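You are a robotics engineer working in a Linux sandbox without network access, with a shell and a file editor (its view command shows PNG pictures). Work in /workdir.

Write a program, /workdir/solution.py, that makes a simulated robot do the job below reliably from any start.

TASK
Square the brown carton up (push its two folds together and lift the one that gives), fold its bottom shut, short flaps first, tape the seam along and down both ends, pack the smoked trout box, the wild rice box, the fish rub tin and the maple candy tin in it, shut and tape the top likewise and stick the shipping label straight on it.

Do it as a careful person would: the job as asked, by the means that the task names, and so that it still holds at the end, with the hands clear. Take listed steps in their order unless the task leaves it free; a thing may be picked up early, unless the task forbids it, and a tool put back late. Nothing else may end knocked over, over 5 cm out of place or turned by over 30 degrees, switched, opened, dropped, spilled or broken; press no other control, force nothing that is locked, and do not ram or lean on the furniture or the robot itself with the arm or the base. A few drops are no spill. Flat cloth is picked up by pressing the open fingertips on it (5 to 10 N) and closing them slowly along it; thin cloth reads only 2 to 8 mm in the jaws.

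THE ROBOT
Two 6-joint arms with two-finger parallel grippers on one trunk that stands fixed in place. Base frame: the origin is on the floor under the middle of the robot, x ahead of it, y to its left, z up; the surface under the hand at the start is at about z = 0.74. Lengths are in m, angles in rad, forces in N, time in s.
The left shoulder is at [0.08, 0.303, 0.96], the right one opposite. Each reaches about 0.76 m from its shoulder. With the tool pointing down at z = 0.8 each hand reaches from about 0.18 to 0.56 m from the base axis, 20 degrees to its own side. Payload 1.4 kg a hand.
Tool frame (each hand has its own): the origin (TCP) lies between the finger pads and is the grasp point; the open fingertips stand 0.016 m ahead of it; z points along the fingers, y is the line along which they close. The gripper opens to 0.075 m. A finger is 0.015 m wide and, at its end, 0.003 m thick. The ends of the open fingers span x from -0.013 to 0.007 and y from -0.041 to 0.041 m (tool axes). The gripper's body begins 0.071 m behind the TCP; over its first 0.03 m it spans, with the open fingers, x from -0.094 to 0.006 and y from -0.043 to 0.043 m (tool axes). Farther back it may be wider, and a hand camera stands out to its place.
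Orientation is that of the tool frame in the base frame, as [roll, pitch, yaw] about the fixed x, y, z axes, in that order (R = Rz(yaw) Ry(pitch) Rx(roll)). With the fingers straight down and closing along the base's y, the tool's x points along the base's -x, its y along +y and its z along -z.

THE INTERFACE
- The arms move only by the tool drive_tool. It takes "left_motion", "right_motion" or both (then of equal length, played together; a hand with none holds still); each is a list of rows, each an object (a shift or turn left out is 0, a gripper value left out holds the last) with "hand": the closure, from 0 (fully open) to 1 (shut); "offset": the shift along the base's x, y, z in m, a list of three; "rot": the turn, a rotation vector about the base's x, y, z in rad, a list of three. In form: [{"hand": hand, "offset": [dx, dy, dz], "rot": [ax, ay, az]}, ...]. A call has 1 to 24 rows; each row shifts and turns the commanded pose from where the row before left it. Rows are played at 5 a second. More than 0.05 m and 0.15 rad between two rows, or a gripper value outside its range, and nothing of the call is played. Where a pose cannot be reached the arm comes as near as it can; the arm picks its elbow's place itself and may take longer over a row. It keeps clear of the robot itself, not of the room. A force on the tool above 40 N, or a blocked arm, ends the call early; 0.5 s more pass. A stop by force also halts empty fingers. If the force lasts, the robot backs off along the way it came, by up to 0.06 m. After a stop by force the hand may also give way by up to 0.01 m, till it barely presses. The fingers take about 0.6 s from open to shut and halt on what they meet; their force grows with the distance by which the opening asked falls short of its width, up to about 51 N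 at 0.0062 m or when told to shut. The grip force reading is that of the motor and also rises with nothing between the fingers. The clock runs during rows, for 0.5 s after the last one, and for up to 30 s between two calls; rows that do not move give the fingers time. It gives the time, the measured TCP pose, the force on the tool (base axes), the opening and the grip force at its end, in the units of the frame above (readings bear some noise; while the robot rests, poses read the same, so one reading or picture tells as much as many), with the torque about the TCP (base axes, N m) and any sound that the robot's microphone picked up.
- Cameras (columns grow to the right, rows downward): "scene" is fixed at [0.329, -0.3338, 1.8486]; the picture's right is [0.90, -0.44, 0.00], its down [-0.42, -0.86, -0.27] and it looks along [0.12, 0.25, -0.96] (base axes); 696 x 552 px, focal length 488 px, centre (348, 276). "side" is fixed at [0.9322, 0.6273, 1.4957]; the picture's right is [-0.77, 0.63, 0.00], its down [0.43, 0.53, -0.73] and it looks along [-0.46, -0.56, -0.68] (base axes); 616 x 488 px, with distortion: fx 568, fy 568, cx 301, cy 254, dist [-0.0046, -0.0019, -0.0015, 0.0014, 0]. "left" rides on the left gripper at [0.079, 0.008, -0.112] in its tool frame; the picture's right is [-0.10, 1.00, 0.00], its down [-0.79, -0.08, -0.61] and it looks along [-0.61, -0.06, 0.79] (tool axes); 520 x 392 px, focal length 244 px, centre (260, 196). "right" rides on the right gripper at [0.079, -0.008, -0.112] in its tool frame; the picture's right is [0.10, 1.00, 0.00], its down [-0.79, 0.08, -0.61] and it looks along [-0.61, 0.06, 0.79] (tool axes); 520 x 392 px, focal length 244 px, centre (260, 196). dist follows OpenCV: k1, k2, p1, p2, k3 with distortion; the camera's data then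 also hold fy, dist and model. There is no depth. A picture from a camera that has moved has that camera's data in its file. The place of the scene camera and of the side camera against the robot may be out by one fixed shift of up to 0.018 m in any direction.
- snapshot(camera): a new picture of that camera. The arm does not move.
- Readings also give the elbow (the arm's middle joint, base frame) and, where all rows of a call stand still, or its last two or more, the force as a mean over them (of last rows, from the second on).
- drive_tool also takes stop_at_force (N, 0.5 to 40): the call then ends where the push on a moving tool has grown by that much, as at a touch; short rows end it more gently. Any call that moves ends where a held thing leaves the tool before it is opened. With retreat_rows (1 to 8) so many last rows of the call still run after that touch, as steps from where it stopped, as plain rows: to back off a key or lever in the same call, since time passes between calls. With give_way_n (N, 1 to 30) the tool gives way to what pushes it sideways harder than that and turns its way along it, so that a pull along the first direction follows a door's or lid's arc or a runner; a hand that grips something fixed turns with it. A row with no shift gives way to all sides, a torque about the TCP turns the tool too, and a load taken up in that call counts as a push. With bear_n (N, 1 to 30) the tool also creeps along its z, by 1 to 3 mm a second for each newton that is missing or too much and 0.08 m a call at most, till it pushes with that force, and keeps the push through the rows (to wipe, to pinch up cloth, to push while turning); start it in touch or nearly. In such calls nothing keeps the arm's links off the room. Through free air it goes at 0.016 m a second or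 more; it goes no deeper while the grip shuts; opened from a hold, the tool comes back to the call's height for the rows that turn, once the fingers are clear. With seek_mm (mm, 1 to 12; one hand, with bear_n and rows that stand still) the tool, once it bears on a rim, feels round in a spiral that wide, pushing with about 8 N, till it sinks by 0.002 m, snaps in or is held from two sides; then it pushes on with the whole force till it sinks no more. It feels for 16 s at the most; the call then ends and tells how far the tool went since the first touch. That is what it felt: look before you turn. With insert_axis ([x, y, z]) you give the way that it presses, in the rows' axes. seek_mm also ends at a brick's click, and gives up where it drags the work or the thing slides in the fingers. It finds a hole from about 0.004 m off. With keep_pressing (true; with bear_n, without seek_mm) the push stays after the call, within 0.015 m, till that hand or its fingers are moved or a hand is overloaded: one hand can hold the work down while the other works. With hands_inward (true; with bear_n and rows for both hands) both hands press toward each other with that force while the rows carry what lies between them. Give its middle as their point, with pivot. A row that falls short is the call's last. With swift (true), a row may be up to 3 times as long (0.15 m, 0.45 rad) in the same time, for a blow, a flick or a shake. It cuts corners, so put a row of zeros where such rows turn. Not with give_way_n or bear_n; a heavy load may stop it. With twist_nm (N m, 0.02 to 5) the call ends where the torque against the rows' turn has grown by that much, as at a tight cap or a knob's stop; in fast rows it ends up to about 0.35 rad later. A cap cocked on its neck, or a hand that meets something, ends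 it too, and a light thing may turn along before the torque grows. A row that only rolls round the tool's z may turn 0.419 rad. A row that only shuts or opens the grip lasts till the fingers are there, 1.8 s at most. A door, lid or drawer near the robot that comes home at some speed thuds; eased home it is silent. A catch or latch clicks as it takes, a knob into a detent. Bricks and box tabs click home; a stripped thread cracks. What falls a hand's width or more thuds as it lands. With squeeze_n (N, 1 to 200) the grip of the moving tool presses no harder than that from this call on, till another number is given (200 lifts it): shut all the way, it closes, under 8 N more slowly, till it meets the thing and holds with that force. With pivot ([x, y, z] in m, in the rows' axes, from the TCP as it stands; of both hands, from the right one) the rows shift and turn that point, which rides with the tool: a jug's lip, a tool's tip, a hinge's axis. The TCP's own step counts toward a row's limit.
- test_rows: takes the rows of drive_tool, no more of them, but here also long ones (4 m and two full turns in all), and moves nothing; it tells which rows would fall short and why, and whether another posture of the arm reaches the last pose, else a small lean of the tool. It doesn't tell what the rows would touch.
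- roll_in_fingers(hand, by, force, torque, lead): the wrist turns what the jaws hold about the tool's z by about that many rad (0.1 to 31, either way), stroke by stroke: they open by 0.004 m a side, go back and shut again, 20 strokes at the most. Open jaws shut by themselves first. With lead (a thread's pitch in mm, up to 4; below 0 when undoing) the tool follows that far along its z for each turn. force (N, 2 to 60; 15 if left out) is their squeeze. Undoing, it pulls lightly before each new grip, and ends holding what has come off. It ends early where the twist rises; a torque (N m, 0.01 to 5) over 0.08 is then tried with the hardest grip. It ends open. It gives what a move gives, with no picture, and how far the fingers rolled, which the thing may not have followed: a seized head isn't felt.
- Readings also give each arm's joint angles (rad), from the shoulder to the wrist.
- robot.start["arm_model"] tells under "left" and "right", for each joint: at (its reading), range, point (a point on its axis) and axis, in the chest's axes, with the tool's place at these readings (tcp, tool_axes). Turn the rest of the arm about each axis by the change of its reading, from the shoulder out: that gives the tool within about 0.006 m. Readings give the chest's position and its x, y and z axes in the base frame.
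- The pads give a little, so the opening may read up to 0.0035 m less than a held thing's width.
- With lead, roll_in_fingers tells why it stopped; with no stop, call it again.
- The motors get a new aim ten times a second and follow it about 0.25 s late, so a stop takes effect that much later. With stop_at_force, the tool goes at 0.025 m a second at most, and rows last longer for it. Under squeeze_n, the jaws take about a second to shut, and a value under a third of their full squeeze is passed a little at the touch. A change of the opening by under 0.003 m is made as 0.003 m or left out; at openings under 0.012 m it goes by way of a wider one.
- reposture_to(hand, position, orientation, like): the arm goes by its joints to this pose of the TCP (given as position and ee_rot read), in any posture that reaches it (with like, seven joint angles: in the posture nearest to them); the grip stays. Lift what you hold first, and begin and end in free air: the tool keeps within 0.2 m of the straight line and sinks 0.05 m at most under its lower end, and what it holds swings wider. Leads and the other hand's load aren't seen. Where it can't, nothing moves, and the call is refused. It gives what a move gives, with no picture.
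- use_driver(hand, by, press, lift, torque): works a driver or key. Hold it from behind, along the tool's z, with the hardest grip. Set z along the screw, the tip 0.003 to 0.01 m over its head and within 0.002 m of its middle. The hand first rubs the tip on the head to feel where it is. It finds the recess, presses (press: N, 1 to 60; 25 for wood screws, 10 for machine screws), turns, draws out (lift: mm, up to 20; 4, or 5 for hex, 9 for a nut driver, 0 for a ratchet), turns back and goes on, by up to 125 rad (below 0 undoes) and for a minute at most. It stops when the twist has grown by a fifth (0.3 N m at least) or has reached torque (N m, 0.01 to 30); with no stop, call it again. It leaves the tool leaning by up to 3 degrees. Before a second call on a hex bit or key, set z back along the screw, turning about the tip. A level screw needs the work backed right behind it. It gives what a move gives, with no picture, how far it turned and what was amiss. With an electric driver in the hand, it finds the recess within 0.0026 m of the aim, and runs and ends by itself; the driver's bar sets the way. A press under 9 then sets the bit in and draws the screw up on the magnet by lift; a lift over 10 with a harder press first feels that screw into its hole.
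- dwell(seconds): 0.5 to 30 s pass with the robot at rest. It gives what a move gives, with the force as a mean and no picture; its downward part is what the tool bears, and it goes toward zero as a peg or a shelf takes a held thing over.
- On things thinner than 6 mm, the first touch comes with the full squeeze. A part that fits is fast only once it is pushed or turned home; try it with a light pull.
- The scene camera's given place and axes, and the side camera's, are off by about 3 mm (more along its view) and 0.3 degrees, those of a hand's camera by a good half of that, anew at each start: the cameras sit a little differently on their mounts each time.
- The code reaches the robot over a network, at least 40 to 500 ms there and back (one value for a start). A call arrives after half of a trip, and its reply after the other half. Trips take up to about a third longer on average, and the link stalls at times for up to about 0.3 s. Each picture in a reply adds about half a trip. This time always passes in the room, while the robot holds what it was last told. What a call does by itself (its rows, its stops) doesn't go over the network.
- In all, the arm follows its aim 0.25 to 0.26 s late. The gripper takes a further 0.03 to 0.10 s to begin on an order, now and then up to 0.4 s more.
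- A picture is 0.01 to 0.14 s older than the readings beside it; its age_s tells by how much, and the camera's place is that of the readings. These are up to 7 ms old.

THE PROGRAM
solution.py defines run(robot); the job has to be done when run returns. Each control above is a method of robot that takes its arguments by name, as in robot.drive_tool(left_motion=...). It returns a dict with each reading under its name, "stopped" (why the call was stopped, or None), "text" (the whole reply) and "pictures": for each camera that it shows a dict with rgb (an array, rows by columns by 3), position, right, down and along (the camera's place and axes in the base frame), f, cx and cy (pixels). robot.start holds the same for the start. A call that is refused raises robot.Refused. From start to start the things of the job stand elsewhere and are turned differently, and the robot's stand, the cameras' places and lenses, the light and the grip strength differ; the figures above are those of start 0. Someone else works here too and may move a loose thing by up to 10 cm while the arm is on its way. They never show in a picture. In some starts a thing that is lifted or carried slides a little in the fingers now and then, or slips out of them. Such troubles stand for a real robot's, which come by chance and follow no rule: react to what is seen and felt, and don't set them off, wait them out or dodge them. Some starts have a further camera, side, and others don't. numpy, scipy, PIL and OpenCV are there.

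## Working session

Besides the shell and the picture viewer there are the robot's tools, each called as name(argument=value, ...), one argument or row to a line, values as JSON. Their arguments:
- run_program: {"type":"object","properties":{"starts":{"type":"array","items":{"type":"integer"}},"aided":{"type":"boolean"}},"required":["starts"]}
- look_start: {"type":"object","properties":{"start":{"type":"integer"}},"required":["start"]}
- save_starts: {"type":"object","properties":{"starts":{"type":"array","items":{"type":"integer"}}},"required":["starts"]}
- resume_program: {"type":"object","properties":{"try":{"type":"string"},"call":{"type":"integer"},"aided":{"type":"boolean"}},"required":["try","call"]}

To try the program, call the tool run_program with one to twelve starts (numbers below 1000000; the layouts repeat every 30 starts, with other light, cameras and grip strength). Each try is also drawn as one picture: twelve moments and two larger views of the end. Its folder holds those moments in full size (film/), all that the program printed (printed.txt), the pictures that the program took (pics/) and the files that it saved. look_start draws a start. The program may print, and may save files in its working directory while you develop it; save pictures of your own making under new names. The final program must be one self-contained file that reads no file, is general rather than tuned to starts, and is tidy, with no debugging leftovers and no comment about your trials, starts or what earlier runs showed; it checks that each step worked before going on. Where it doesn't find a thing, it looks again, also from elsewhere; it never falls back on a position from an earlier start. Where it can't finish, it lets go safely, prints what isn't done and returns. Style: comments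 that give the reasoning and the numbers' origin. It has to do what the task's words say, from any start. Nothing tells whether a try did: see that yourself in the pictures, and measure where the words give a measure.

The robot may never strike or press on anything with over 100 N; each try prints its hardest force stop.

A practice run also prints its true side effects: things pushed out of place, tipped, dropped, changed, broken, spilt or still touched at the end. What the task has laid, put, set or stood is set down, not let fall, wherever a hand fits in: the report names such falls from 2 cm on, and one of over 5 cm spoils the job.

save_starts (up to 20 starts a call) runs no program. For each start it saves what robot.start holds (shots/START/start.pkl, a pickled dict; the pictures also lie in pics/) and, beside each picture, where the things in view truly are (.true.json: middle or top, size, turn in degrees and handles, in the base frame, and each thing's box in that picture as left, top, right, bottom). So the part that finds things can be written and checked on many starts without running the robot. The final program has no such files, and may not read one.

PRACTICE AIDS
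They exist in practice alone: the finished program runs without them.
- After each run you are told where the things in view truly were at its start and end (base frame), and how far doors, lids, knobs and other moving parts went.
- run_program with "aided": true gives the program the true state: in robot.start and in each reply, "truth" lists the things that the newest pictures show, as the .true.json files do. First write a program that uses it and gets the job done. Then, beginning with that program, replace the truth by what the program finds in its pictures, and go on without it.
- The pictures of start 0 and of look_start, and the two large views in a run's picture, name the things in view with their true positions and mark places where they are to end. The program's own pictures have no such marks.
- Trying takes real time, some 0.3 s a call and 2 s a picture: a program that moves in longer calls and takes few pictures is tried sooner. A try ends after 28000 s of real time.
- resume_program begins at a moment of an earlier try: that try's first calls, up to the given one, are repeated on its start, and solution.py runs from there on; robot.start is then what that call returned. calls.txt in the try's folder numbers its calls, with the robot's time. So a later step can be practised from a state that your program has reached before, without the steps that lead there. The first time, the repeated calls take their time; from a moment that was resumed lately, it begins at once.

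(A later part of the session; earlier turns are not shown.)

```bash
cd /workdir; cat lib.py core.py
```

```text
import numpy as np, cv2, json, os, pickle
from scipy.spatial.transform import Rotation as Rot
np.set_printoptions(precision=4,suppress=True,linewidth=160)
D=np.pi/180
def log(*a):
    with open('log.txt','a') as f: print(*a,file=f)
X,Y,Z=np.eye(3)
def V(*a): return np.array(a,float)
def unit(v): v=np.asarray(v,float); return v/np.linalg.norm(v)
def rot(axis,a): return Rot.from_rotvec(np.asarray(axis,float)*a).as_matrix()
def rvec(R): return Rot.from_matrix(R).as_rotvec()
def frame(z,x=None,y=None):
    z=unit(z)
    if x is not None:
        x=np.asarray(x,float); x=unit(x-z*(x@z)); y=np.cross(z,x)
    else:
        y=np.asarray(y,float); y=unit(y-z*(y@z)); x=np.cross(y,z)
    return np.stack([x,y,z],1)
DOWN=frame(-Z,x=-X)
def down(yaw=0,pitch=0,roll=0):
    """yaw about z; pitch>0 fingers lean forward (away along the yawed x); roll>0 fingers lean to the left"""
    return rot(Z,yaw*D)@rot(X,roll*D)@rot(Y,-pitch*D)@DOWN
R0=V([0,0,1],[0,1,0],[-1,0,0])
SIDE={'left':1,'right':-1}
LO=V(-2.5,-1.536,-1.536,-1.536,-1.536,-2.059); HI=V(2.5,2.059,1.483,1.536,1.536,2.059)
def canon(h,q):
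    s=SIDE[h]; return V(-s*q[0],q[1],q[3]-np.pi/2,q[4],s*(q[5]-np.pi/2),-s*q[6])
def uncanon(h,a):
    s=SIDE[h]; return [-s*a[0],a[1],0.0,a[2]+np.pi/2,a[3],s*a[4]+np.pi/2,-s*a[5]]
def fk(h,a,full=False):
    R=rot(Z,a[0]); S=V(.06,.3*SIDE[h],.96)+R@V(.02,0,0)
    R=R@rot(Y,a[1]); E=S+R@V(0,0,.264)
    R=R@rot(Y,a[2]); F=E+R@V(.245,0,.06)
    R=R@rot(Y,a[3]); W=F+R@V(.074,0,0)
    R=R@rot(Z,a[4])@rot(X,a[5])@R0
    P=W+R@V(.044,0,.1663)
    return (P,R,S,E,F,W) if full else (P,R)
def wrap(a): return (a+np.pi)%(2*np.pi)-np.pi
def ik(h,P,R):
    """returns canonical joints, margin (rad; <0 = out of range)"""
    W=P-R@V(.044,0,.1663)-V(.06,.3*SIDE[h],.96)
    a1=np.arctan2(W[1],W[0]); M=rot(Z,-a1)@R@R0.T
    a5=np.arcsin(np.clip(M[1,0],-1,1)); p=np.arctan2(-M[2,0],M[0,0]); a6=np.arctan2(-M[1,2],M[1,1])
    r=np.hypot(W[0],W[1])-.02-.074*np.cos(p); z=W[2]+.074*np.sin(p)
    l1,l2=.264,np.hypot(.245,.06); d=np.hypot(r,z)
    c=(d*d-l1*l1-l2*l2)/(2*l1*l2); e=np.arccos(np.clip(c,-1,1))
    a2=np.arctan2(r,z)-np.arctan2(l2*np.sin(e),l1+l2*np.cos(e)); a3=e-np.arctan2(.245,.06)
    a=V(a1,a2,a3,wrap(p-a2-a3),a5,a6)
    m=min((a-LO).min(),(HI-a).min(),e-.25 if c<1 else -.25-(c-1))
    return a,m
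def project(c,P):
    d=np.asarray(P,float)-c['position']
    z=d@c['along']; x=d@c['right']/z; y=d@c['down']/z
    if 'dist' in c:
        k1,k2,p1,p2,k3=c['dist']; r2=x*x+y*y; k=1+k1*r2+k2*r2*r2+k3*r2**3
        x,y=x*k+2*p1*x*y+p2*(r2+2*x*x), y*k+p1*(r2+2*y*y)+2*p2*x*y
    return np.stack([c['cx']+c['f']*x,c['cy']+c.get('fy',c['f'])*y],-1)
def ray(c,uv):
    uv=np.asarray(uv,float)
    return c['along']+((uv[...,0]-c['cx'])/c['f'])[...,None]*c['right']+((uv[...,1]-c['cy'])/c.get('fy',c['f']))[...,None]*c['down']
def onz(c,uv,z):
    r=ray(c,uv); return c['position']+r*((z-c['position'][2])/r[...,2])[...,None]
def loadpic(path):
    c=json.load(open(path.replace('.png','.json')))
    c={k:(np.array(v) if isinstance(v,list) else v) for k,v in c.items()}
    c['rgb']=cv2.imread(path)[:,:,::-1].copy()
    return c
class Bot:
    def __init__(s,robot,state=None):
        s.robot=robot; s.r=robot.start; s.truth={}; s.n=0
        s.cmd={h:s.pose(h) for h in SIDE}; s.note(robot.start)
        if state:
            st=pickle.load(open(state,'rb')); s.cmd=st['cmd']; s.n=st['n']; s.mem=st.get('mem',{})
        else: s.mem={}
    def save(s,name=None):
        pickle.dump({'cmd':s.cmd,'n':s.n,'mem':s.mem,'truth':s.truth,'r':{k:v for k,v in s.r.items() if k.startswith(('left','right','time'))}},open(name or 'state_%03d.pkl'%s.n,'wb'))
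    def note(s,r):
        for t in r.get('truth',[]): s.truth[t['name'].replace('brown carton ','')]=t
    def pose(s,h): return V(*s.r[h+'_position']),Rot.from_euler('xyz',s.r[h+'_ee_rot']).as_matrix()
    def force(s,h): return V(*s.r[h+'_contact_force'])
    def width(s,h): return s.r[h+'_grip_width']
    def call(s,name,**k):
        r=getattr(s.robot,name)(**k); s.n+=1; s.note(r)
        if 'time' in r: s.r=r
        return r
    def snap(s,cam):
        r=s.call('snapshot',camera=cam); s.save(); return r['pictures'][cam]
    def play(s,paths,**k):
        """paths: {hand:[(P,R,grip or None),...]} of equal length, one entry a row"""
        n=len(next(iter(paths.values())))
        for h,p in paths.items():
            w=min((ik(h,P,R)[1],i) for i,(P,R,g) in enumerate(p))
            if w[0]<0: log('  !ik',h,w,ik(h,*p[w[1]][:2])[0])
        for i0 in range(0,n,24):
            args={}
            for h,p in paths.items():
                rows=[];P0,Q0=s.cmd[h]
                for P,R,g in p[i0:i0+24]:
                    row={'offset':[float(v) for v in P-P0],'rot':[float(v) for v in rvec(R@Q0.T)]}
                    if g is not None: row['hand']=float(g)
                    rows.append(row);P0,Q0=P,R
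                s.cmd[h]=(P0,Q0); args[h+'_motion']=rows
            r=s.call('drive_tool',**args,**k)
            extra=[l for l in r['text'].split('\n') if not l.startswith(('time','left_','right_','chest','stops so far','left joints','right joints'))]
            if extra: log('  >>',extra)
            if r['stopped'] or 'out of reach' in r['text']:
                log('  STOP',r['stopped'])
                for h in paths: s.cmd[h]=s.pose(h)
                s.save(); return r['stopped'] or 'short'
            s.save()
    def go(s,left=None,right=None,step=.04,turn=.14,**k):
        """each of left/right: list of waypoints (P,R,grip); None keeps; both advance together"""
        W={h:(w if isinstance(w,list) else [w]) for h,w in (('left',left),('right',right)) if w is not None}
        cur={h:s.cmd[h] for h in W}; paths={h:[] for h in W}
        for i in range(max(map(len,W.values()))):
            nxt={};n=1
            for h,w in W.items():
                e=tuple(w[i] if i<len(w) and w[i] is not None else ())+(None,)*3
                P=cur[h][0] if e[0] is None else np.asarray(e[0],float); R=cur[h][1] if e[1] is None else e[1]
                nxt[h]=(P,R,e[2]); n=max(n,int(np.ceil(np.linalg.norm(P-cur[h][0])/step-1e-6)),int(np.ceil(np.linalg.norm(rvec(R@cur[h][1].T))/turn-1e-6)))
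            for h,(P,R,g) in nxt.items():
                P0,Q0=cur[h]; w=rvec(R@Q0.T)
                paths[h]+=[(P0+(P-P0)*j/n,rot(w,j/n)@Q0,g) for j in range(1,n+1)]; cur[h]=(P,R)
        return s.play(paths,**k)
    def show(s,tag='',hands=('left','right')):
        o='[%d t=%.0f] %s'%(s.n,s.r['time'],tag)
        for h in hands:
            P,R=s.pose(h); o+=' | %s %s e%s r%s F%s w%.4f'%(h[0],P.round(3),((P-s.cmd[h][0])*1000).round().astype(int),(rvec(R@s.cmd[h][1].T)/D).round().astype(int),s.force(h).round().astype(int),s.width(h))
        log(o)
    def carton(s):
        t=s.truth; c=t.get('brown carton')
        o='   carton %s yaw %s tilt %s z%s'%(c['centre'],c['yaw'],c['tilt'],c['foot_top_z']) if c else ''
        o+=' walls '+' '.join('%s%s'%(w[0],t.get(w+' wall',{}).get('now')) for w in ('left','back','right'))
        for e in ('bottom','top'): o+=' %s '%e+' '.join('%s%s'%(w[0],t.get('%s %s flap'%(w,e),{}).get('now')) for w in ('left','right','front','back'))
        log(o)
def camat(h,C,target,up):
    """tool pose that puts the hand camera at C looking at target, picture's down opposite to up"""
    s=SIDE[h]; Rc=np.stack([V(-.10*s,1,0),V(-.79,-.08*s,-.61),V(-.61,-.06*s,.79)],1); Rc=frame(Rc[:,2],x=Rc[:,0])
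    R=frame(np.asarray(target)-C,y=-np.asarray(up,float))@Rc.T
    return C-R@V(.079,.008*s,-.112),R
def clampR(h,p,lean=55):
    s=SIDE[h]; u=V(np.cos(p*D),0,-np.sin(p*D)); z=-s*Y*np.sin(lean*D)+u*np.cos(lean*D)
    return frame(z,x=s*Y)
def clamp(c,p,half,g=0,lean=55):
    o={}
    for h,s in SIDE.items():
        R=clampR(h,p,lean); o[h]=(c+s*Y*half-R@V(-.013,0,.016),R,g)
    return o
def both(ws): return {h:[w[h] for w in ws] for h in SIDE}

ROLLER=V(.226,-.040,0)
def gunR(m,th):
    th=th*D; xg=-(np.cos(th)*m+np.sin(th)*Z); yg=np.cos(th)*Z-np.sin(th)*m
    return np.stack([xg,yg,np.cross(xg,yg)],1)
def hv(a): return V(np.cos(a*D),np.sin(a*D),0)
def settle(b,n=2,gain=1.,tol=.002,**want):
    """want: hand=(P,R): shift the command till the reading is there"""
    for i in range(n):
        w={}
        for h,(P,R) in want.items():
            p,r=b.pose(h); e=P-p; a=rvec(R@r.T)
            if np.linalg.norm(e)>tol or np.linalg.norm(a)>.025: w[h]=(b.cmd[h][0]+gain*e,rot(a,gain)@b.cmd[h][1])
        if not w: return
        b.go(**w)
def others(b,skip=('flap','wall','carton','box','tin','inside')):
    for k,t in b.truth.items():
        if not any(w in k for w in skip): log('    ',{a:v for a,v in t.items() if a not in('box',)})
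def jac(h,a):
    P,R=fk(h,a); J=np.zeros((6,6))
    for i in range(6):
        p,r=fk(h,a+1e-5*np.eye(6)[i]); J[:,i]=np.r_[p-P,rvec(r@R.T)]/1e-5
    return J
from lib import *
KP=V(80,80,80,10,10,10); FR=V(.0045,.009,.008,.008,.009,.007)
class Hand:
    def __init__(s,name,pose):
        s.name=name; s.P,s.R=pose; s.sent=pose; s.push=np.zeros(3); s.at=V(0,0,.012); s.carry=(0,np.zeros(3)); s.lash=np.zeros(6); s.trim=np.zeros(6)
        s.q=ik(name,*pose)[0]
    def aim(s,P,R,push):
        q,m=ik(s.name,P,R); s.worst=min(s.worst,m)
        s.lash=np.clip(s.lash+(q-s.q)/.002,-1,1); s.q=q; s.P,s.R,s.push=P,R,push
        w,com=s.carry
        W=np.r_[push+w*Z,np.cross(R@s.at,push)+np.cross(R@com,w*Z)]
        c=q+jac(s.name,q).T@W/KP+FR*s.lash+s.trim
        return fk(s.name,np.clip(c,LO+.005,HI-.005))
class Rig(Bot):
    def __init__(s,robot,state=None):
        Bot.__init__(s,robot,state)
        if 'hands' in s.mem: s.h=s.mem['hands']
        else:
            s.h=s.mem['hands']={h:Hand(h,s.pose(h)) for h in SIDE}
            for h in SIDE: s.h[h].sent=s.cmd[h]
        if state:
            s.truth={**pickle.load(open(state,'rb')).get('truth',{}),**s.truth}
    def move(s,left=None,right=None,step=.03,turn=.11,hold=0,**k):
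        """waypoints (P,R,grip,push)"""
        W={h:(w if isinstance(w,list) else [w]) for h,w in (('left',left),('right',right)) if w is not None}
        paths={h:[] for h in W}
        for h in W: s.h[h].worst=9
        for i in range(max(map(len,W.values()))):
            nxt={};n=1
            for h,w in W.items():
                H=s.h[h]; e=tuple(w[i] if i<len(w) and w[i] is not None else ())+(None,)*4
                P=H.P if e[0] is None else np.asarray(e[0],float); R=H.R if e[1] is None else e[1]; F=H.push if e[3] is None else np.asarray(e[3],float)
                nxt[h]=(H.P,H.R,H.push,P,R,F,e[2])
                n=max(n,int(np.ceil(max(np.linalg.norm(P-H.P)/step,np.linalg.norm(rvec(R@H.R.T))/turn,np.linalg.norm(F-H.push)/2)-1e-6)))
            for h,(P0,R0_,F0,P,R,F,g) in nxt.items():
                w=rvec(R@R0_.T)
                paths[h]+=[s.h[h].aim(P0+(P-P0)*j/n,rot(w,j/n)@R0_,F0+(F-F0)*j/n)+(g,) for j in range(1,n+1)]
        for h in W:
            if s.h[h].worst<0: log('  !! ik',h,s.h[h].worst)
            paths[h]+=paths[h][-1:]*hold
        r=s.rows(paths,**k)
        if r:
            for h in W: s.here(h)
            s.save()
            if not k.get('stop_at_force'): raise Exception('stopped')
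        return r
    def rows(s,paths,keep=False,**k):
        import re
        todo=[{h:p[i] for h,p in paths.items()} for i in range(len(next(iter(paths.values()))))]
        while todo:
            args={h+'_motion':[] for h in paths}; cur=dict(s.cmd); used=[]; i=0
            while i<len(todo) and len(used)<24:
                n=max(1,*[int(np.ceil(max(np.linalg.norm(P-cur[h][0])/.049,np.linalg.norm(rvec(R@cur[h][1].T))/.148))) for h,(P,R,g) in todo[i].items()])
                for h,(P,R,g) in todo[i].items():
                    d=(P-cur[h][0])/n; w=rvec(R@cur[h][1].T)/n; row={'offset':d.tolist(),'rot':w.tolist()}
                    if g is not None: row['hand']=float(g)
                    args[h+'_motion'].append(row); cur[h]=(cur[h][0]+d,rot(w,1)@cur[h][1])
                used.append(i); i+=n==1
            r=s.call('drive_tool',**args,**k); s.cmd=cur
            extra=[l for l in r['text'].split('\n') if not l.startswith(('time','left_','right_','chest','stops so far','left joints','right joints'))]
            if extra: log('  >>',extra)
            if r['stopped'] or 'out of reach' in r['text']:
                for h in paths: s.cmd[h]=s.pose(h)
                if r['stopped'] and 'held thing left' in r['stopped'] and not keep:
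                    i=used[int(re.search(r'row (\d+)',r['stopped']).group(1))-1]
                else: s.save(); return r['stopped'] or 'short'
            todo=todo[i:]; s.save()
    def here(s,h):
        H=s.h[h]; H.P,H.R=s.pose(h); H.q=ik(h,H.P,H.R)[0]; H.push=np.zeros(3); H.lash*=0; H.trim*=0
    def settle(s,*hands,n=2,tol=.002):
        for i in range(n):
            w={}
            for h in hands:
                H=s.h[h]; P,R=s.pose(h)
                if np.linalg.norm(P-H.P)<tol and np.linalg.norm(rvec(R@H.R.T))<.015: continue
                e=H.q-ik(h,P,R)[0]; big=abs(e)>.002
                H.lash=np.where(big,np.sign(e),H.lash); H.trim+=np.where(big,.8*e,0); w[h]=[()]
            if not w: return
            s.move(**w)
    def show(s,tag='',hands=('left','right')):
        o='[%d t=%.0f] %s'%(s.n,s.r['time'],tag)
        for h in hands:
            P,R=s.pose(h); H=s.h[h]; o+=' | %s %s e%s r%s F%s w%.4f'%(h[0],P.round(3),((P-H.P)*1000).round().astype(int),(rvec(R@H.R.T)/D).round().astype(int),s.force(h).round().astype(int),s.width(h))
        log(o)
def tipat(p,R,tip=(-.003,0,.016)): return p-R@V(*tip)
def jpath(b,h,*goals):
    """joint-space waypoints"""
    q=b.h[h].q; out=[]
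    for g in goals:
        q1=ik(h,g[0],g[1])[0]; n=max(2,int(abs(q1-q).max()/.1))
        out+=[fk(h,q+(q1-q)*i/n)+tuple(g[2:]) for i in range(1,n+1)]; q=q1
    log('   jpath zmin %.3f'%min(p[0][2] for p in out))
    return out
```

```bash
cd /workdir; cat st.py fl.py gn.py
```

```text
from core import *
TZ=.74
O=np.zeros(3)
TIP=V(.002,0,.016)
def park(b):
    b.move(left=[(V(.30,.36,.97),down(10,10),None,O)],right=[(V(.30,-.36,.97),down(-10,10),None,O)],step=.045,turn=.14)
def look(b):
    b.snap('scene'); b.snap('side')
def cpose(b):
    c=b.truth['brown carton']; return V(*c['centre'][:2],TZ),c['yaw']+90
def square(b,o,h):
    H=rot(Z,h*D); a=H@Y
    RL=H@down(10,8,-32); RR=H@down(-10,8,25); fl=-Z*2
    for w in (.015,.010,.020):
        g=1-w/.075; tip=V(.002,w/2+.003,.016); z0=(w+.006)*np.sin(25*D)
        def L(d,z,F): return (tipat(o+a*(.113+d)+Z*z,RL,TIP),RL,1,F)
        def Rr(phi,r,F,dz=0): return (tipat(o-a*(.11+r*np.cos(phi*D))+Z*(z0+r*np.sin(phi*D)+dz),RR,tip),RR,g,F)
        b.move(left=[L(.012,.06,O),L(.012,.02,O)],right=[Rr(0,.173,O,.06),Rr(0,.173,O,.02)]); b.settle('left','right')
        b.move(left=[L(.012,0,fl),L(0,0,fl),L(0,0,fl-a*6)],right=[Rr(0,.173,fl),Rr(0,.161,fl),Rr(0,.161,a*6+fl)],step=.008); b.show('push')
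        for phi,r,N in ((6,.161,8),(7,.161,13),(7,.161,20),(15,.161,9),(35,.161,7)):
            b.move(left=[L(0,0,fl-a*N)],right=[Rr(phi,r,a*N+Z*(.6+.06*N))],step=.01); b.show(phi); b.carton()
        if b.truth['left wall']['now']>15: break
        b.move(left=[L(0,0,fl-a*3),L(0,0,fl),L(.012,.02,O)],right=[Rr(0,.161,a*3),Rr(0,.161,O),Rr(0,.173,O,.02)],step=.015)
        o,h=cpose(b)
    else: raise Exception('not opened')
    for phi,r,N in ((60,.155,5),(80,.15,3.5),(100,.148,3)):
        b.move(left=[L(0,0,fl-a*N)],right=[Rr(phi,r,a*N+Z*.5)],step=.012); b.show(phi); b.carton()
    b.move(right=[Rr(106,.150,a*3-Z*3)],step=.01)
    b.move(left=[L(.012,0,O),L(.06,.06,O),L(.14,.18,O)]); b.show(); b.carton()
    for phi in (120,133):
        b.move(right=[Rr(phi,.155,a*2.5-Z*4)],step=.012); b.show(phi); b.carton()
    b.move(right=[Rr(phi,.155,a*2.5-Z*4)],hold=3)
    b.move(right=[Rr(120,.158,a*1.5-Z*2),Rr(105,.16,a*1-Z),Rr(90,.16,O),Rr(75,.162,O),Rr(60,.2,O),Rr(60,.24,O)],step=.015); b.show(); b.carton()
def pinchR(h,e,a,flip):
    return rot(Z,h*D)@rot(Y,e*D)@frame(hv(a),y=flip*Z)
def standpath(o,h,goal,hg,a,flip,yo=-.03):
    """list of (P,R)"""
    def at(E,hh,rho,e,back=0):
        H=rot(Z,hh*D); R=pinchR(hh,e,a,flip)
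        return (E+H@(rot(Y,rho*D)@V(-.181,yo,.162)+rot(Y,e*D)@V(-.055,0,0))-back*R[:,2],R)
    E0=o+hv(h)*.131; E1=goal-hv(hg)*.08-yo*hv(hg+90)*.5
    pre=[at(E0,h,0,28,.06),at(E0,h,0,28)]
    path=[at(E0+(E1-E0)*f+Z*z,h+(hg-h)*f,rho,e) for f,rho,e,z in ((.1,12,40,0),(.25,25,52,0),(.45,40,66,0),(.7,55,78,.002),(1,68,85,.008),(1,68,85,0),(1,76,85,-.001),(1,84,86,-.001),(1,90,87,-.001))]
    post=[at(E1,hg,90,87,.06)]
    return pre,path,post
def tube(b):
    t=b.truth; c=t['brown carton']
    log('   tube',c['centre'],c['yaw'],c['tilt'],'walls',t['left wall']['now'],'ax',t['left wall']['axis'],' B',[t.get(w+' bottom flap',{}).get('now') for w in ('left','right','front','back')],' T',[t.get(w+' top flap',{}).get('now') for w in ('left','right','front','back')])
def standup(b,o,h,goal,hg):
    pre,path,post=standpath(o,h,goal,hg,45,-1)
    P,R=pre[0]
    b.move(right=[(b.h['right'].P+Z*.06,None,0),(P+V(0,-.03,.09),R,0),pre[0]]); b.settle('right')
    b.move(right=[pre[1]],step=.015); b.show('at flap'); tube(b); b.snap('side')
    b.move(right=[(None,None,1)]); b.show('pinch'); tube(b)
    for i,p in enumerate(path):
        b.move(right=[p],step=.02,turn=.08); b.show(i,['right']); tube(b)
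        if i in (2,4): b.snap('side')
    b.move(right=[(None,None,.5)]); b.move(right=post); tube(b)
def tubepose(b):
    t=b.truth; l,r=V(*t['left wall']['centre']),V(*t['right wall']['centre']); c=(l+r)/2; d=l-r
    return V(c[0],c[1],c[2]+.0505),np.arctan2(d[1],d[0])/D-90
def shortflaps(b,c,h,e=.03):
    H=rot(Z,h*D)
    def at(hand,th,r,F=0,gap=0):
        s=SIDE[hand]; R=H@down(-90*s,np.interp(th,(0,15,70),(65,65,30))); u=-s*H@Y
        n=u*np.cos(th*D)-Z*np.sin(th*D); d=u*np.sin(th*D)+Z*np.cos(th*D)
        return (tipat(c-Z*.004-u*(.11+e*.1)-s*e*H@X+d*r-n*(.004+gap),R,V(-.005,0,.016)),R,1,n*F)
    def two(*ks,**k): b.move(**{hd:[at(hd,*a) for a in ks] for hd in SIDE},**k)
    two((0,.06,0,.06),(0,.06,0,.015),step=.04,turn=.14); b.settle('left','right'); b.show('out'); tube(b)
    for th in (3,8,14,20,30,45,70,90,110,125,135):
        two((th,.06,min(th,60)*D*.25/.06),step=.012); b.show(th); tube(b)
        if th in(20,70,135): b.snap('side')
        if abs(b.truth['left wall']['now']-90)>22: return
    b.call('dwell',seconds=3); tube(b)
    two((110,.06,1),(90,.06),(60,.06),(30,.09),step=.015); tube(b)
    b.call('dwell',seconds=5); tube(b)
def shape(b):
    """centre of the upper rim, heading of the long axis - 90, heading of the short walls"""
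    c,h=tubepose(b); t=b.truth
    d=V(*t['back wall']['centre'])-V(*t['brown carton']['centre'])
    return c,h,np.arctan2(d[1],d[0])/D
from st import *
class Flap:
    def __init__(s,c,h,name,hand,t=0,pitch=20):
        """name: left/right (short), near/far (long); t: shift along the hinge towards the hand's own side"""
        s.hand=hand; s.h=h; sd=SIDE[hand]
        s.u=hv(h+{'left':-90,'right':90,'near':0,'far':180}[name]); short=name in SIDE
        s.m=c-s.u*(.11 if short else .0805)+(-Z*.003 if short else hv(h+90)*sd*t)
        s.R=down(h if short else h-90*sd,pitch); s.axis=np.cross(Z,s.u); s.M=.33 if short else .45
    def pinch(s,g,up=0,th=0,r=.063):
        Q=rot(s.axis,th*D); return (s.m+Q@Z*r+Z*up,Q@s.R,g,O)
    def push(s,th,lean,w=.055,r=.058,F=None,up=0):
        Q=rot(s.axis,th*D); R=rot(s.axis,-lean*D)@s.R; n=Q@s.u
        tip=V(0,-np.sign(R[:,1]@s.u)*w/2,.016)
        if F is None: F=min(th,39)/39*s.M/r
        return (tipat(s.m+Q@Z*r-n*.003+Z*up,R,tip),R,1-w/.075,n*F)
def slean(th): return np.interp(th,(0,20,50,100,125),(5,10,20,20,10))
def clamp(f,z,w,out,F=0):
    """outer pad `out` outside the hinge, tips z above it"""
    R=down(f.h,10)
    return (tipat(f.m+f.u*(w/2-out)+Z*z-hv(f.h)*.018,R,V(0,0,.016)),R,1-w/.075,-Z*F)
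def foldshort(b,f,dbg=False):
    hd=f.hand
    b.move(**{hd:[f.push(0,5,r=.062)]})
    path=((15,10,.062,1.5),(30,14,.062,2.5),(45,18,.062,3),(60,20,.062,3),(75,20,.062,3),(90,20,.06,3),(105,18,.058,3.5),(120,12,.056,4))
    b.move(**{hd:[f.push(t,ln,r=r,F=F) for t,ln,r,F in path]},step=.012,hold=8); tube(b)
    b.move(**{hd:[f.push(t,ln,r=.056,F=0) for t,ln in ((100,15),(80,15))]+[f.push(70,10,F=0,up=.03),clamp(f,.045,.075,.014)]},step=.02); b.settle(hd); tube(b)
    b.move(**{hd:[clamp(f,-.0415,.075,.014,3)]},step=.015); b.show('deep',[hd]); tube(b)
    b.move(**{hd:[clamp(f,-.0415,w,o,2) for w,o in ((.06,.011),(.045,.008),(.033,.005),(.0235,.003))]},step=.005); b.show('sq',[hd]); tube(b)
def unclamp(b,f):
    b.move(**{f.hand:[clamp(f,-.04,.045,.008),clamp(f,-.035,.07,.014),clamp(f,.02,.07,.014),clamp(f,.10,.07,.014)]},step=.02)
def recal(b,f):
    """hinge from the pinch reading"""
    P,R=b.pose(f.hand); f.m=f.m+f.u*((P-f.m)@f.u)
from fl import *
GS=.05
def gunpose(b):
    g=b.truth['blue tape gun']; return V(*g['handles'][0]),g['yaw']
def grab(b,H,yaw,flip,up=.09):
    P=H+hv(yaw)*GS; R=down(yaw+180*flip)
    mid=[(P+Z*up,down(20),.2,O)] if flip else []
    b.move(right=mid+[(P+Z*up,R,.2,O)],step=.045,turn=.14); b.settle('right')
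    b.move(right=[(P,R,.2)]); b.move(right=[(None,None,1)])
    b.h['right'].carry=(4.2,V(.07 if flip else -.07,0,0))
def drop(b,H,yaw,flip,up=.09,lift=.03):
    P=H+hv(yaw)*GS; R=down(yaw+180*flip)
    b.move(right=[(P+Z*lift,R)],step=.02,turn=.1); b.settle('right'); b.move(right=[(P,R)],step=.012)
    b.h['right'].carry=(0,O); b.move(right=[(P,R)]); b.move(right=[(None,None,.2)]); b.move(right=[(P+Z*up,R)])
def gtool(p,m,al,F=O):
    G=gunR(m,al); return p+G@(V(GS,0,0)-ROLLER),G@down(180),None,F
def roller(b):
    P,R=b.pose('right'); G=R@down(180).T; return P+G@(ROLLER-V(GS,0,0)),G
def gshow(b,c,h,tag=''):
    p,G=roller(b); d=rot(Z,-h*D)@(p-c); m=hv(h+90)
    log('[%d t=%.0f] %s roller(mm, across/along/up)'%(b.n,b.r['time'],tag),(d*1000).round().astype(int),'al %.0f'%(np.arctan2(-G[2,0],-G[:,0]@m)/D),'F',b.force('right').round().astype(int),'w %.4f'%b.width('right'),'L',b.pose('left')[0].round(3))
def longflaps(b,c,h):
    u=hv(h); m=hv(h+90)
    F=Flap(c,h,'far','right',0,50); N=Flap(c,h,'near','left',.05,50)
    def p(f,th,ln,w,r,N,up=0): 
        P,Q,g,_=f.push(th,ln,w=w,r=r,F=0,up=up); n=rot(f.axis,min(th+5,90)*D)@f.u
        return P,Q,g,n*N
    def far(*a):
        P,Q,g,N_=p(F,*a); s=-m*.3*(N_@u)
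        b.move(right=[(P,Q,g,N_+s)],left=[(None,None,None,-Z*4-(N_*V(1,1,0)+s)*.8)],step=.012); b.show(a[0]); tube(b)
    b.move(right=[F.push(-12,-30,F=0,up=.05)],step=.04); b.settle('right'); b.move(right=[F.push(-8,-30,F=0)]); b.show('far'); tube(b)
    for th,f in ((8,4),(15,7),(35,8),(60,8),(90,10)): far(th,np.interp(th,(0,30,80),(-30,-22,0)),.05,.065,f)
    b.move(right=[p(F,90,0,.05,.065,10)],hold=10)
    b.move(right=[p(F,70,0,.05,.065,4),p(F,50,0,.05,.065,0),p(F,50,-5,.05,.06,0,.025)],step=.015)
    nearflap(b,c,h)
def nearflap(b,c,h):
    u=hv(h); m=hv(h+90); N=Flap(c,h,'near','left',.04,45)
    def p(f,th,ln,w,r,N,up=0): 
        P,Q,g,_=f.push(th,ln,w=w,r=r,F=0,up=up); n=rot(f.axis,min(th+5,90)*D)@f.u
        return P,Q,g,n*N
    R=rot(m,-22*D)@down(h+90,45)
    def hook(x,z,F=O): return (tipat(c+u*x-m*.02+Z*z,R,V(0,0,.016)),R,1,F)
    b.move(right=[hook(.07,.06),hook(.115,.01),hook(.115,-.015),hook(.10,-.015)],step=.02); b.show('hook'); tube(b)
    b.move(left=[p(N,-6,5,.06,.062,0)],step=.015); b.show('up'); tube(b)
    for th,ln,f in ((8,8,4),(15,10,7),(25,14,9),(40,22,10),(55,25,10),(70,25,10),(88,25,10)):
        P,Q,g,N_=p(N,th,ln,.06,.062,f); s=-m*.3*(N_@u); H=(N_@u)*.85+.5
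        b.move(left=[(P,Q,g,N_+s)],right=[hook(.10,-.015,-u*H-s*.3-Z*.7*H)],step=.012); b.show(th); tube(b)
        if th==40: b.snap('side')
    b.move(left=[(None,None,None,None)],hold=10)
    R2=down(h-90,40)
    def press(z,F,w=.055): return (tipat(c+m*.065+Z*z,R2,V(.002,0,.016)),R2,1-w/.075,-Z*F)
    b.move(left=[p(N,70,25,.06,.062,4),p(N,50,20,.06,.062,0),p(N,50,20,.06,.062,0,.03),press(.075,0)],right=[hook(.10,-.015),hook(.10,-.015),hook(.115,0),hook(.09,.06)],step=.015); tube(b)
    b.move(right=[(V(.40,-.33,1.0),down(0,15),0)]); b.settle('left')
    for z,F in ((.04,0),(.025,8),(.012,14),(.003,18)): b.move(left=[press(z,F)],step=.01); b.show(z); tube(b)
def stagegun(b):
    H,yaw=gunpose(b); log(H,yaw)
    P=H+hv(yaw)*.02; R=down(yaw,10)
    b.move(right=[(P+Z*.1,R,.3),(P+Z*.06,R,.3)]); b.settle('right'); b.move(right=[(P,R,.3)]); b.move(right=[(None,None,1)])
    b.h['right'].carry=(4.2,V(-.09,0,0))
    b.move(right=[(P+V(0,-.015,.03),None),(P+V(-.03,-.02,.11),None)],step=.015)
    H,yaw=V(.24,-.23,.769),-74; P=H+hv(yaw)*.02; R=down(yaw,10)
    b.move(right=[(P+Z*.12,R),(P+Z*.03,R)],step=.025); b.settle('right'); b.move(right=[(P,R)],step=.012)
    b.h['right'].carry=(0,O); b.move(right=[(P,R)]); b.move(right=[(None,None,.3)]); b.move(right=[(P+Z*.17,R)]); b.snap('scene')
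def takegun(b,c,h):
    H,yaw=gunpose(b); P=H+hv(yaw)*GS; R=down(yaw+180); m=hv(h+90)
    b.move(right=[(P+Z*.17+Y*-.04,down(20)),(P+Z*.17,R),(P+Z*.06,R)],step=.04,turn=.14); b.settle('right'); b.move(right=[(P,R,.3)]); b.move(right=[(None,None,1)])
    b.h['right'].carry=(4.2,V(.06,0,0)); b.h['right'].at=V(.176,.04,0)
    b.move(right=[(P+Z*.16,None)],step=.02)
    b.move(right=[gtool(c-m*.32-Z*.02-X*.04,m,60),gtool(c-m*.15-Z*.055,m,115)],step=.03,turn=.1); b.settle('right'); gshow(b,c,h,'pre')
def tape(b,c,h):
    m=hv(h+90); u=hv(h)
    def k(s,z,al,Fm=0,Fz=0): return gtool(c+m*s+Z*z+u*.008,m,al,m*Fm+Z*Fz)
    def go(*a,**kw):
        b.move(right=[k(*a)],step=.012,turn=.07,**kw); gshow(b,c,h,a[:2]); tube(b)
    go(-.14,-.055,93); go(-.118,-.055,93); go(-.116,-.055,93,7); go(-.116,-.025,93,7,1); go(-.116,.0,90,6.5,1)
    go(-.116,.01,86,1,1); go(-.11,.028,80); go(-.085,.024,75); b.snap('side'); go(-.085,.012,75,1,-7); b.snap('side'); go(-.06,.012,75,.5,-7); go(-.03,.012,75,.5,-7); b.snap('scene')
    P=b.h['left'].P
    b.move(left=[(None,None,None,O),(P+m*.02+Z*.015,None),(P+m*.14+Z*.05,None),(V(.44,.42,1.10),down(-10,45),1)]); tube(b)
    go(.04,.012,58,.5,-7); go(.105,.012,35,.5,-6.5); go(.125,.014,25,.5,0); go(.14,.005,3); go(.14,-.015,3)
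    R=down(-10,35,-22)
    def hold(z,F=O,s=.02): return (tipat(c+m*s+Z*z,R,V(0,0,.016)),R,1,F)
    b.move(left=[(c+m*.22+Z*.21,down(-10,45,-10)),hold(.14,s=.04),hold(.03)],step=.035); b.settle('left'); b.move(left=[hold(0),hold(0,-Z*14)],step=.012); b.show('hold'); b.snap('side')
    go(.122,-.015,3); go(.12,-.015,3,-7,0,left=[hold(0,-Z*14+m*1.5)]); go(.12,-.055,3,-7,-1); b.show(); b.snap('side')
    go(.122,-.055,3,0,0,left=[hold(0,-Z*14)])
    b.move(left=[hold(0),hold(.14,s=.04),(c+m*.22+Z*.21,down(-10,45,-10)),(V(.44,.42,1.10),down(-10,45))],step=.035)
    go(.124,-.055,20); go(.128,-.06,35); go(.14,-.06,45); go(.17,-.06,45); b.snap('side'); b.snap('scene')
def putgun(b,c,h):
    H,yaw=V(.24,-.23,.769),-72; P=H+hv(yaw)*GS; R=down(yaw+180); m=hv(h+90)
    b.move(right=[gtool(c+m*.17+Z*.06,m,65),gtool(c+Z*.05,m,75),gtool(c-m*.22+Z*.04,m,75),gtool(c-m*.32-Z*.02-X*.04,m,60),(P+Z*.16,R),(P+Z*.03,R)],step=.035,turn=.1)
    b.settle('right'); b.move(right=[(P,R)],step=.012)
    b.h['right'].carry=(0,O); b.h['right'].at=V(0,0,.012); b.move(right=[(P,R)]); b.move(right=[(None,None,.3)]); b.move(right=[(P+Z*.17,R),(P+Z*.17-Y*.05,down(60,10))],turn=.14)
def flip(b,c,h,goal,hg):
    def both(c,h,ph,t,F,gap=0,w=.05):
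        n=hv(h+90)*np.cos(t*D)+Z*np.sin(t*D); L=rot(n,ph*D)@frame(-n,x=-Z)
        z=hv(h+82)*np.cos(20*D)-Z*np.sin(20*D); R=rot(z,80*D)@frame(z,x=-Z)
        return {'left':(tipat(c+n*(.1135+gap),L),L,1-w/.075,-n*F),'right':(tipat(c-n*(.1135+gap),R,V(.002,0,.016)),R,1,n*F)}
    def go(*ks,**k):
        ws=[both(*a) for a in ks]; b.move(**{hd:[w[hd] for w in ws] for hd in SIDE},**k); b.show(); tube(b)
    p=V(c[0],c[1],.865); top=V(.42,c[1]+.02,.905)
    w=both(p+Z*.09,h,-90,3,0,.05); b.move(**{hd:jpath(b,hd,w[hd]) for hd in SIDE},step=.045,turn=.14)
    go((p,h,-90,3,0,.025),step=.035,turn=.13); b.settle('left','right'); b.snap('side')
    go((p,h,-90,3,0),(p,h,-90,3,8),step=.01)
    go((top,h,-90,3,8),step=.015); b.snap('side')
    g=V(goal[0],goal[1],.905)
    for f in (.25,.5,.75,1):
        go((top+(g-top)*f,h+(hg-h)*f,-90+180*f,3,8),turn=.1)
        if f in(.5,1): b.snap('side')
    go((g-Z*.09,hg,90,3,8),step=.015); go((g-Z*.108,hg,90,3,8),step=.008)
    go((g-Z*.108,hg,90,3,0),(g-Z*.1,hg,90,3,0,.03),step=.012); b.snap('side')
```

```bash
cd /workdir; cat pk.py cl.py; cat runs/078_start0/solution.py runs/079_start0/solution.py; cat runs/075_start0/solution.py
```

```text
from gn import *
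GOODS=['smoked trout box','wild rice box','fish rub tin','maple candy tin']
def item(b,n):
    t=b.truth[n]; log('   ',n[:6],t['centre'],t['yaw'],t['tilt'],t['foot_top_z']); return t
def boxpose(b):
    t=b.truth['inside']; return V(*t['top']),t['yaw']+90
def lean(h,P,R,m=.05):
    ax=np.cross(unit((P-V(.06,.3*SIDE[h],0))*V(1,1,0)),Z)
    for a in range(0,46,2):
        Q=rot(ax,a*D)@R
        if ik(h,P,Q)[1]>m: return P,Q
    return P,R
def pick(b,n,yaw,pitch,back,depth,w):
    t=item(b,n); top=V(*t['centre'][:2],t['foot_top_z'][1]); R=down(yaw,pitch)
    P=tipat(top-hv(yaw)*back-Z*depth,R,V(0,0,.016))
    b.move(left=[lean('left',V(P[0],P[1],.9),R)+(0,),(P+Z*.04,R,0)],step=.045,turn=.14); b.settle('left')
    b.move(left=[(P,R,0)],step=.012); b.settle('left'); b.show('at',['left']); b.move(left=[(None,None,1)]); b.show('grip',['left']); item(b,n)
    b.h['left'].carry=(w,V(-back,0,.02))
    b.move(left=[(P+Z*.05,R),lean('left',V(P[0],P[1],.98),R)]); b.show('up',['left']); item(b,n)
def place(b,n,p,yaw,pitch,roll,z,g,lev):
    R=down(yaw,pitch,roll); P=V(p[0],p[1],z)
    b.move(left=[lean('left',V(P[0],P[1],.98),down(yaw,lev,roll))],step=.04,turn=.14); b.show('over',['left']); item(b,n)
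    b.move(left=[lean('left',V(P[0],P[1],.92),R,.02)],step=.02); b.settle('left'); b.show('in',['left']); item(b,n); b.snap('side')
    b.move(left=[(P+Z*.02,R)],step=.02);  b.show('low',['left']); item(b,n)
    b.move(left=[(P,R)],step=.01); b.show('down',['left']); item(b,n); b.snap('scene'); b.snap('left')
    b.h['left'].carry=(0,O); b.move(left=[(None,None,g)]); item(b,n)
    b.move(left=[(V(P[0],P[1],.88),R),lean('left',V(P[0],P[1],.98),down(yaw,lev,roll)),(V(.33,.25,.98),down(yaw,0))],step=.03); item(b,n); log('   box',boxpose(b))
from pk import *
def tube(b):
    t=b.truth; c=t['brown carton']; e=b.mem.get('end','bottom')
    log('   tube',c['centre'],c['yaw'],c['tilt'],'walls',t['left wall']['now'],' B',[t.get(w+' %s flap'%e,{}).get('now') for w in ('left','right','front','back')])
import st,fl,gn
st.tube=fl.tube=gn.tube=tube
PATH=((0,5,.062,0),(15,10,.062,1.5),(30,14,.062,2.5),(45,18,.062,3),(60,20,.062,3),(75,20,.062,3),(90,20,.06,3),(105,18,.058,3.5),(120,12,.056,4))
def shorts(b,c,h,goal,hg):
    def fl2(c,h): return Flap(c,h,'left','left',0,30),Flap(c,h,'right','right',0,20)
    L,R=fl2(c,h)
    b.move(left=[L.pinch(.3,.06)],right=[R.pinch(.3,.06)],step=.04,turn=.14); b.settle('left','right')
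    b.move(left=[L.pinch(.3)],right=[R.pinch(.3)]); b.move(left=[L.pinch(1)],right=[R.pinch(1)]); b.show('pinch'); tube(b)
    c,h=goal,hg; L,R=fl2(c,h); m=hv(h+90); u=hv(h)
    b.move(left=[L.pinch(1,.003)],right=[R.pinch(1,.003)],step=.015,turn=.05); b.move(left=[L.pinch(1)],right=[R.pinch(1)]); b.settle('left','right'); b.show('moved'); tube(b); log(shape(b))
    b.move(left=[L.pinch(1,th=-6)],right=[R.push(0,5,r=.062)])
    b.move(right=[R.push(t,ln,r=r,F=F) for t,ln,r,F in PATH],step=.012,hold=8); tube(b)
    b.move(right=[R.push(t,ln,r=.056,F=0) for t,ln in ((100,15),(80,15))]+[R.push(70,10,F=0,up=.03),clamp(R,.045,.075,.014)],step=.02); b.settle('right'); tube(b)
    b.move(right=[clamp(R,-.0415,.075,.014,3)],step=.015); b.show('deep'); tube(b)
    b.move(right=[clamp(R,-.0415,w,o,2) for w,o in ((.06,.011),(.045,.008),(.033,.005),(.0235,.003))],step=.005); b.show('sq'); tube(b); b.snap('side')
    b.move(left=[L.push(0,5,r=.062)])
    b.move(left=[L.push(t,ln,r=r,F=F) for t,ln,r,F in PATH+((130,8,.056,4.5),)],step=.012,hold=15); b.show('L'); tube(b); b.snap('side')
    Rh=down(h-90,55); w=.035
    def hold(z,out,F,back=0): return (tipat(c+u*(-.084-out+w/2)+m*(.068+back)+Z*z,Rh,V(.002,0,.016)),Rh,1-w/.075,F)
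    b.move(left=[L.push(t,ln,r=.056,F=0) for t,ln in ((100,15),(80,15))]+[L.push(70,10,F=0,up=.07),hold(.10,.012,O,.06)],step=.025); b.settle('left')
    b.move(left=[hold(.045,.012,O),hold(.02,.008,O),hold(-.006,.004,-Z*4),hold(-.006,0,-Z*4)],step=.012); b.show('hold'); tube(b)
    unclamp(b,R); tube(b); b.snap('side'); log(shape(b))
def takegun(b,c,h):
    H,yaw=gunpose(b); P=H+hv(yaw)*GS; R=down(yaw+180); m=hv(h+90)
    b.move(right=[(P+Z*.17+Y*-.04,down(20),.3),(P+Z*.17,R),(P+Z*.06,R)],step=.04,turn=.14); b.settle('right'); b.move(right=[(P,R,.3)]); b.move(right=[(None,None,1)])
    b.h['right'].carry=(4.2,V(.06,0,0)); b.h['right'].at=V(.176,.04,0)
    b.move(right=[(P+Z*.16,None)],step=.02)
    b.move(right=[gtool(V(c[0],c[1],.9)-m*.32-X*.04,m,60),gtool(V(c[0],c[1],.87)-m*.17,m,93)],step=.03,turn=.1); b.settle('right'); gshow(b,c,h,'pre')
def tape(b,c,h):
    m=hv(h+90); u=hv(h)
    def k(s,z,al,Fm=0,Fz=0): return gtool(c+m*s+Z*z+u*.008,m,al,m*Fm+Z*Fz)
    def go(*a,**kw):
        b.move(right=[k(*a)],step=.012,turn=.07,**kw); gshow(b,c,h,a[:2]); tube(b)
    go(-.14,-.055,93); go(-.118,-.055,93); go(-.116,-.055,93,7); b.snap('side'); go(-.116,-.025,93,7,1); go(-.116,.0,90,6.5,1)
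    go(-.116,.01,86,1,1); go(-.11,.028,80); go(-.085,.024,75); go(-.085,.012,75,1,-7); go(-.06,.012,75,.5,-7); go(-.03,.012,75,.5,-7); b.snap('side')
    P=b.h['left'].P
    b.move(left=[(None,None,None,O),(P+m*.02+Z*.015,None),(P+m*.14+Z*.05,None),(V(.44,.42,1.10),down(-10,45),1)]); tube(b)
    go(.04,.012,58,.5,-7); go(.105,.012,35,.5,-6.5); go(.125,.014,25,.5,0); go(.15,.005,3); go(.15,-.036,3)
    R=down(-10,28,-22)
    def hold(z,F=O,s=.01): return (tipat(c+m*s+Z*z,R,V(0,0,.016)),R,1,F)
    via=[(c+m*.22+Z*.21,down(-10,45,-10)),(c+m*.04+Z*.15,down(-10,42,-18))]
    b.move(left=via+[hold(.03)],step=.035); b.settle('left'); b.move(left=[hold(0),hold(0,-Z*12)],step=.012); b.show('hold')
    go(.138,-.036,3); go(.12,-.036,3,-3,0); go(.12,-.07,3,-3,-1); b.show(); b.snap('side')
    go(.14,-.07,3,0,0)
    b.move(left=[hold(0)]+via[::-1]+[(V(.44,.42,1.10),down(-10,45))],step=.035)
    go(.145,-.06,30); go(.16,-.06,55); go(.2,-.06,55); go(.25,-.06,55); b.snap('side'); b.snap('scene')
def putgun(b,c,h):
    H,yaw=V(.24,-.23,.769),-72; P=H+hv(yaw)*GS; R=down(yaw+180); m=hv(h+90); c=V(c[0],c[1],.90)
    b.move(right=[gtool(c+m*.2,m,60),gtool(c+Z*.01,m,75),gtool(c-m*.22+Z*.01,m,75),gtool(c-m*.32-X*.04,m,60),(P+Z*.16,R),(P+Z*.03,R)],step=.035,turn=.1)
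    b.settle('right'); b.move(right=[(P,R)],step=.012)
    b.h['right'].carry=(0,O); b.h['right'].at=V(0,0,.012); b.move(right=[(P,R)]); b.move(right=[(None,None,.3)]); b.move(right=[(P+Z*.17,R),(P+Z*.17-Y*.05,down(60,10))],turn=.14)
def labR(d,be): return frame(hv(d)*np.cos(be*D)-Z*np.sin(be*D),x=hv(d+90))
def lab(b):
    t=b.truth['shipping label']; log('   label',t['centre'],t['yaw'],t['tilt'],t['foot_top_z'])
import sys; sys.path.insert(0,'/workdir')
from cl import *
def run(robot):
  try:
    b=Rig(robot,'/workdir/runs/077_start0/state_364.pkl')
    c,h=V(.448,-.115,.845),3
    putgun(b,c,h)
    t=b.truth['shipping label']; d=t['yaw']+90; L=V(*t['centre']); R=labR(d,55)
    P=L-hv(d)*.038-R[:,2]*.016; g=1-.04/.075
    b.move(right=jpath(b,'right',(P-R[:,2]*.07,R,g)),step=.04,turn=.14); b.settle('right'); b.snap('right'); b.snap('side')
    b.move(right=[(P,R,g)],step=.012); b.settle('right'); b.show('at'); b.snap('right'); b.snap('side'); lab(b)
    b.move(right=[(P,R,.7),(P,R,.85),(P,R,1)],hold=3); b.show('pinch'); b.snap('right'); b.snap('side'); lab(b)
    for s,z in ((.015,.005),(.04,.02),(.06,.06),(.06,.14)):
        b.move(right=[(P-hv(d)*s*.5+Z*z,R)],step=.012); b.show((s,z)); b.snap('right'); b.snap('side'); lab(b)
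  except Exception:
    import traceback; log(traceback.format_exc()[-300:])
import sys; sys.path.insert(0,'/workdir')
from cl import *
def run(robot):
  try:
    b=Rig(robot,'/workdir/runs/078_start0/state_393.pkl')
    c,h=V(.448,-.115,.845),3; m=hv(h+90); u=hv(h); T=c-u*.03
    def at(s,z,be,g=None): R=labR(h+90,be); return (tipat(T+m*s+Z*z,R,V(0,0,.016)),R,g)
    b.move(right=jpath(b,'right',at(-.10,.12,35)),step=.04,turn=.14)
    b.move(right=[at(-.04,.09,25)]); b.settle('right'); b.show('over'); b.snap('scene'); b.snap('side'); lab(b)
    for s,z in ((-.035,.06),(-.04,.045),(-.045,.03),(-.048,.015),(-.049,.006)):
        b.move(right=[at(s,z,25)],step=.008); b.show((s,z)); lab(b)
    b.snap('side'); b.snap('right')
    R=down(-10,28,-22)
    def hold(z,F=O,s=.025): return (tipat(T+m*s+Z*z,R,V(0,0,.016)),R,1,F)
    via=[(c+m*.22+Z*.21,down(-10,45,-10)),(c+m*.04+Z*.15,down(-10,42,-18))]
    b.move(left=via+[hold(.03)],step=.035); b.settle('left'); b.move(left=[hold(0),hold(0,-Z*8)],step=.012); b.show('hold'); lab(b); b.snap('side')
    b.move(right=[at(-.049,.012,25,.85)]); b.show('open'); lab(b); b.snap('right')
    for s,z in ((-.06,.012),(-.075,.013),(-.09,.016),(-.12,.03)):
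        b.move(right=[at(s,z,25)],step=.008); b.show((s,z)); lab(b)
    b.snap('side'); b.snap('right')
    b.move(left=[hold(0)]+via[::-1],step=.035); b.snap('side'); b.snap('scene'); lab(b)
  except Exception:
    import traceback; log(traceback.format_exc()[-300:])
import sys; sys.path.insert(0,'/workdir')
from pk import *
def run(robot):
  try:
    b=Rig(robot,'/workdir/runs/074_start0/state_192.pkl')
    b.move(left=[(b.h['left'].P+V(0,.02,.16),None)],right=[(b.h['right'].P+V(0,-.02,.16),None)],step=.04)
    b.move(left=jpath(b,'left',(V(.32,.30,.97),down(0,10),0)),right=jpath(b,'right',(V(.30,-.36,.97),down(-10,10),0)),step=.045,turn=.14)
    b.snap('scene')
    c,h=boxpose(b); u=hv(h); m=hv(h+90); log(c,h)
    n=GOODS[0]; pick(b,n,-77,12,.04,.011,1); place(b,n,c-u*.042,h,0,0,.804,.13,12)
    n=GOODS[1]; pick(b,n,-43,0,.035,.015,1); place(b,n,c-u*.04,h,0,0,.816,.15,10)
    n=GOODS[2]; pick(b,n,15,6,0,.011,.8); place(b,n,c-u*.035+m*.066,h-90,0,-10,.802,.15,0)
    n=GOODS[3]; pick(b,n,0,10,0,.011,.8); place(b,n,c+u*.035+m*.066,h-90,0,10,.802,.15,0)
  except Exception:
    import traceback; log(traceback.format_exc()[-300:])
```

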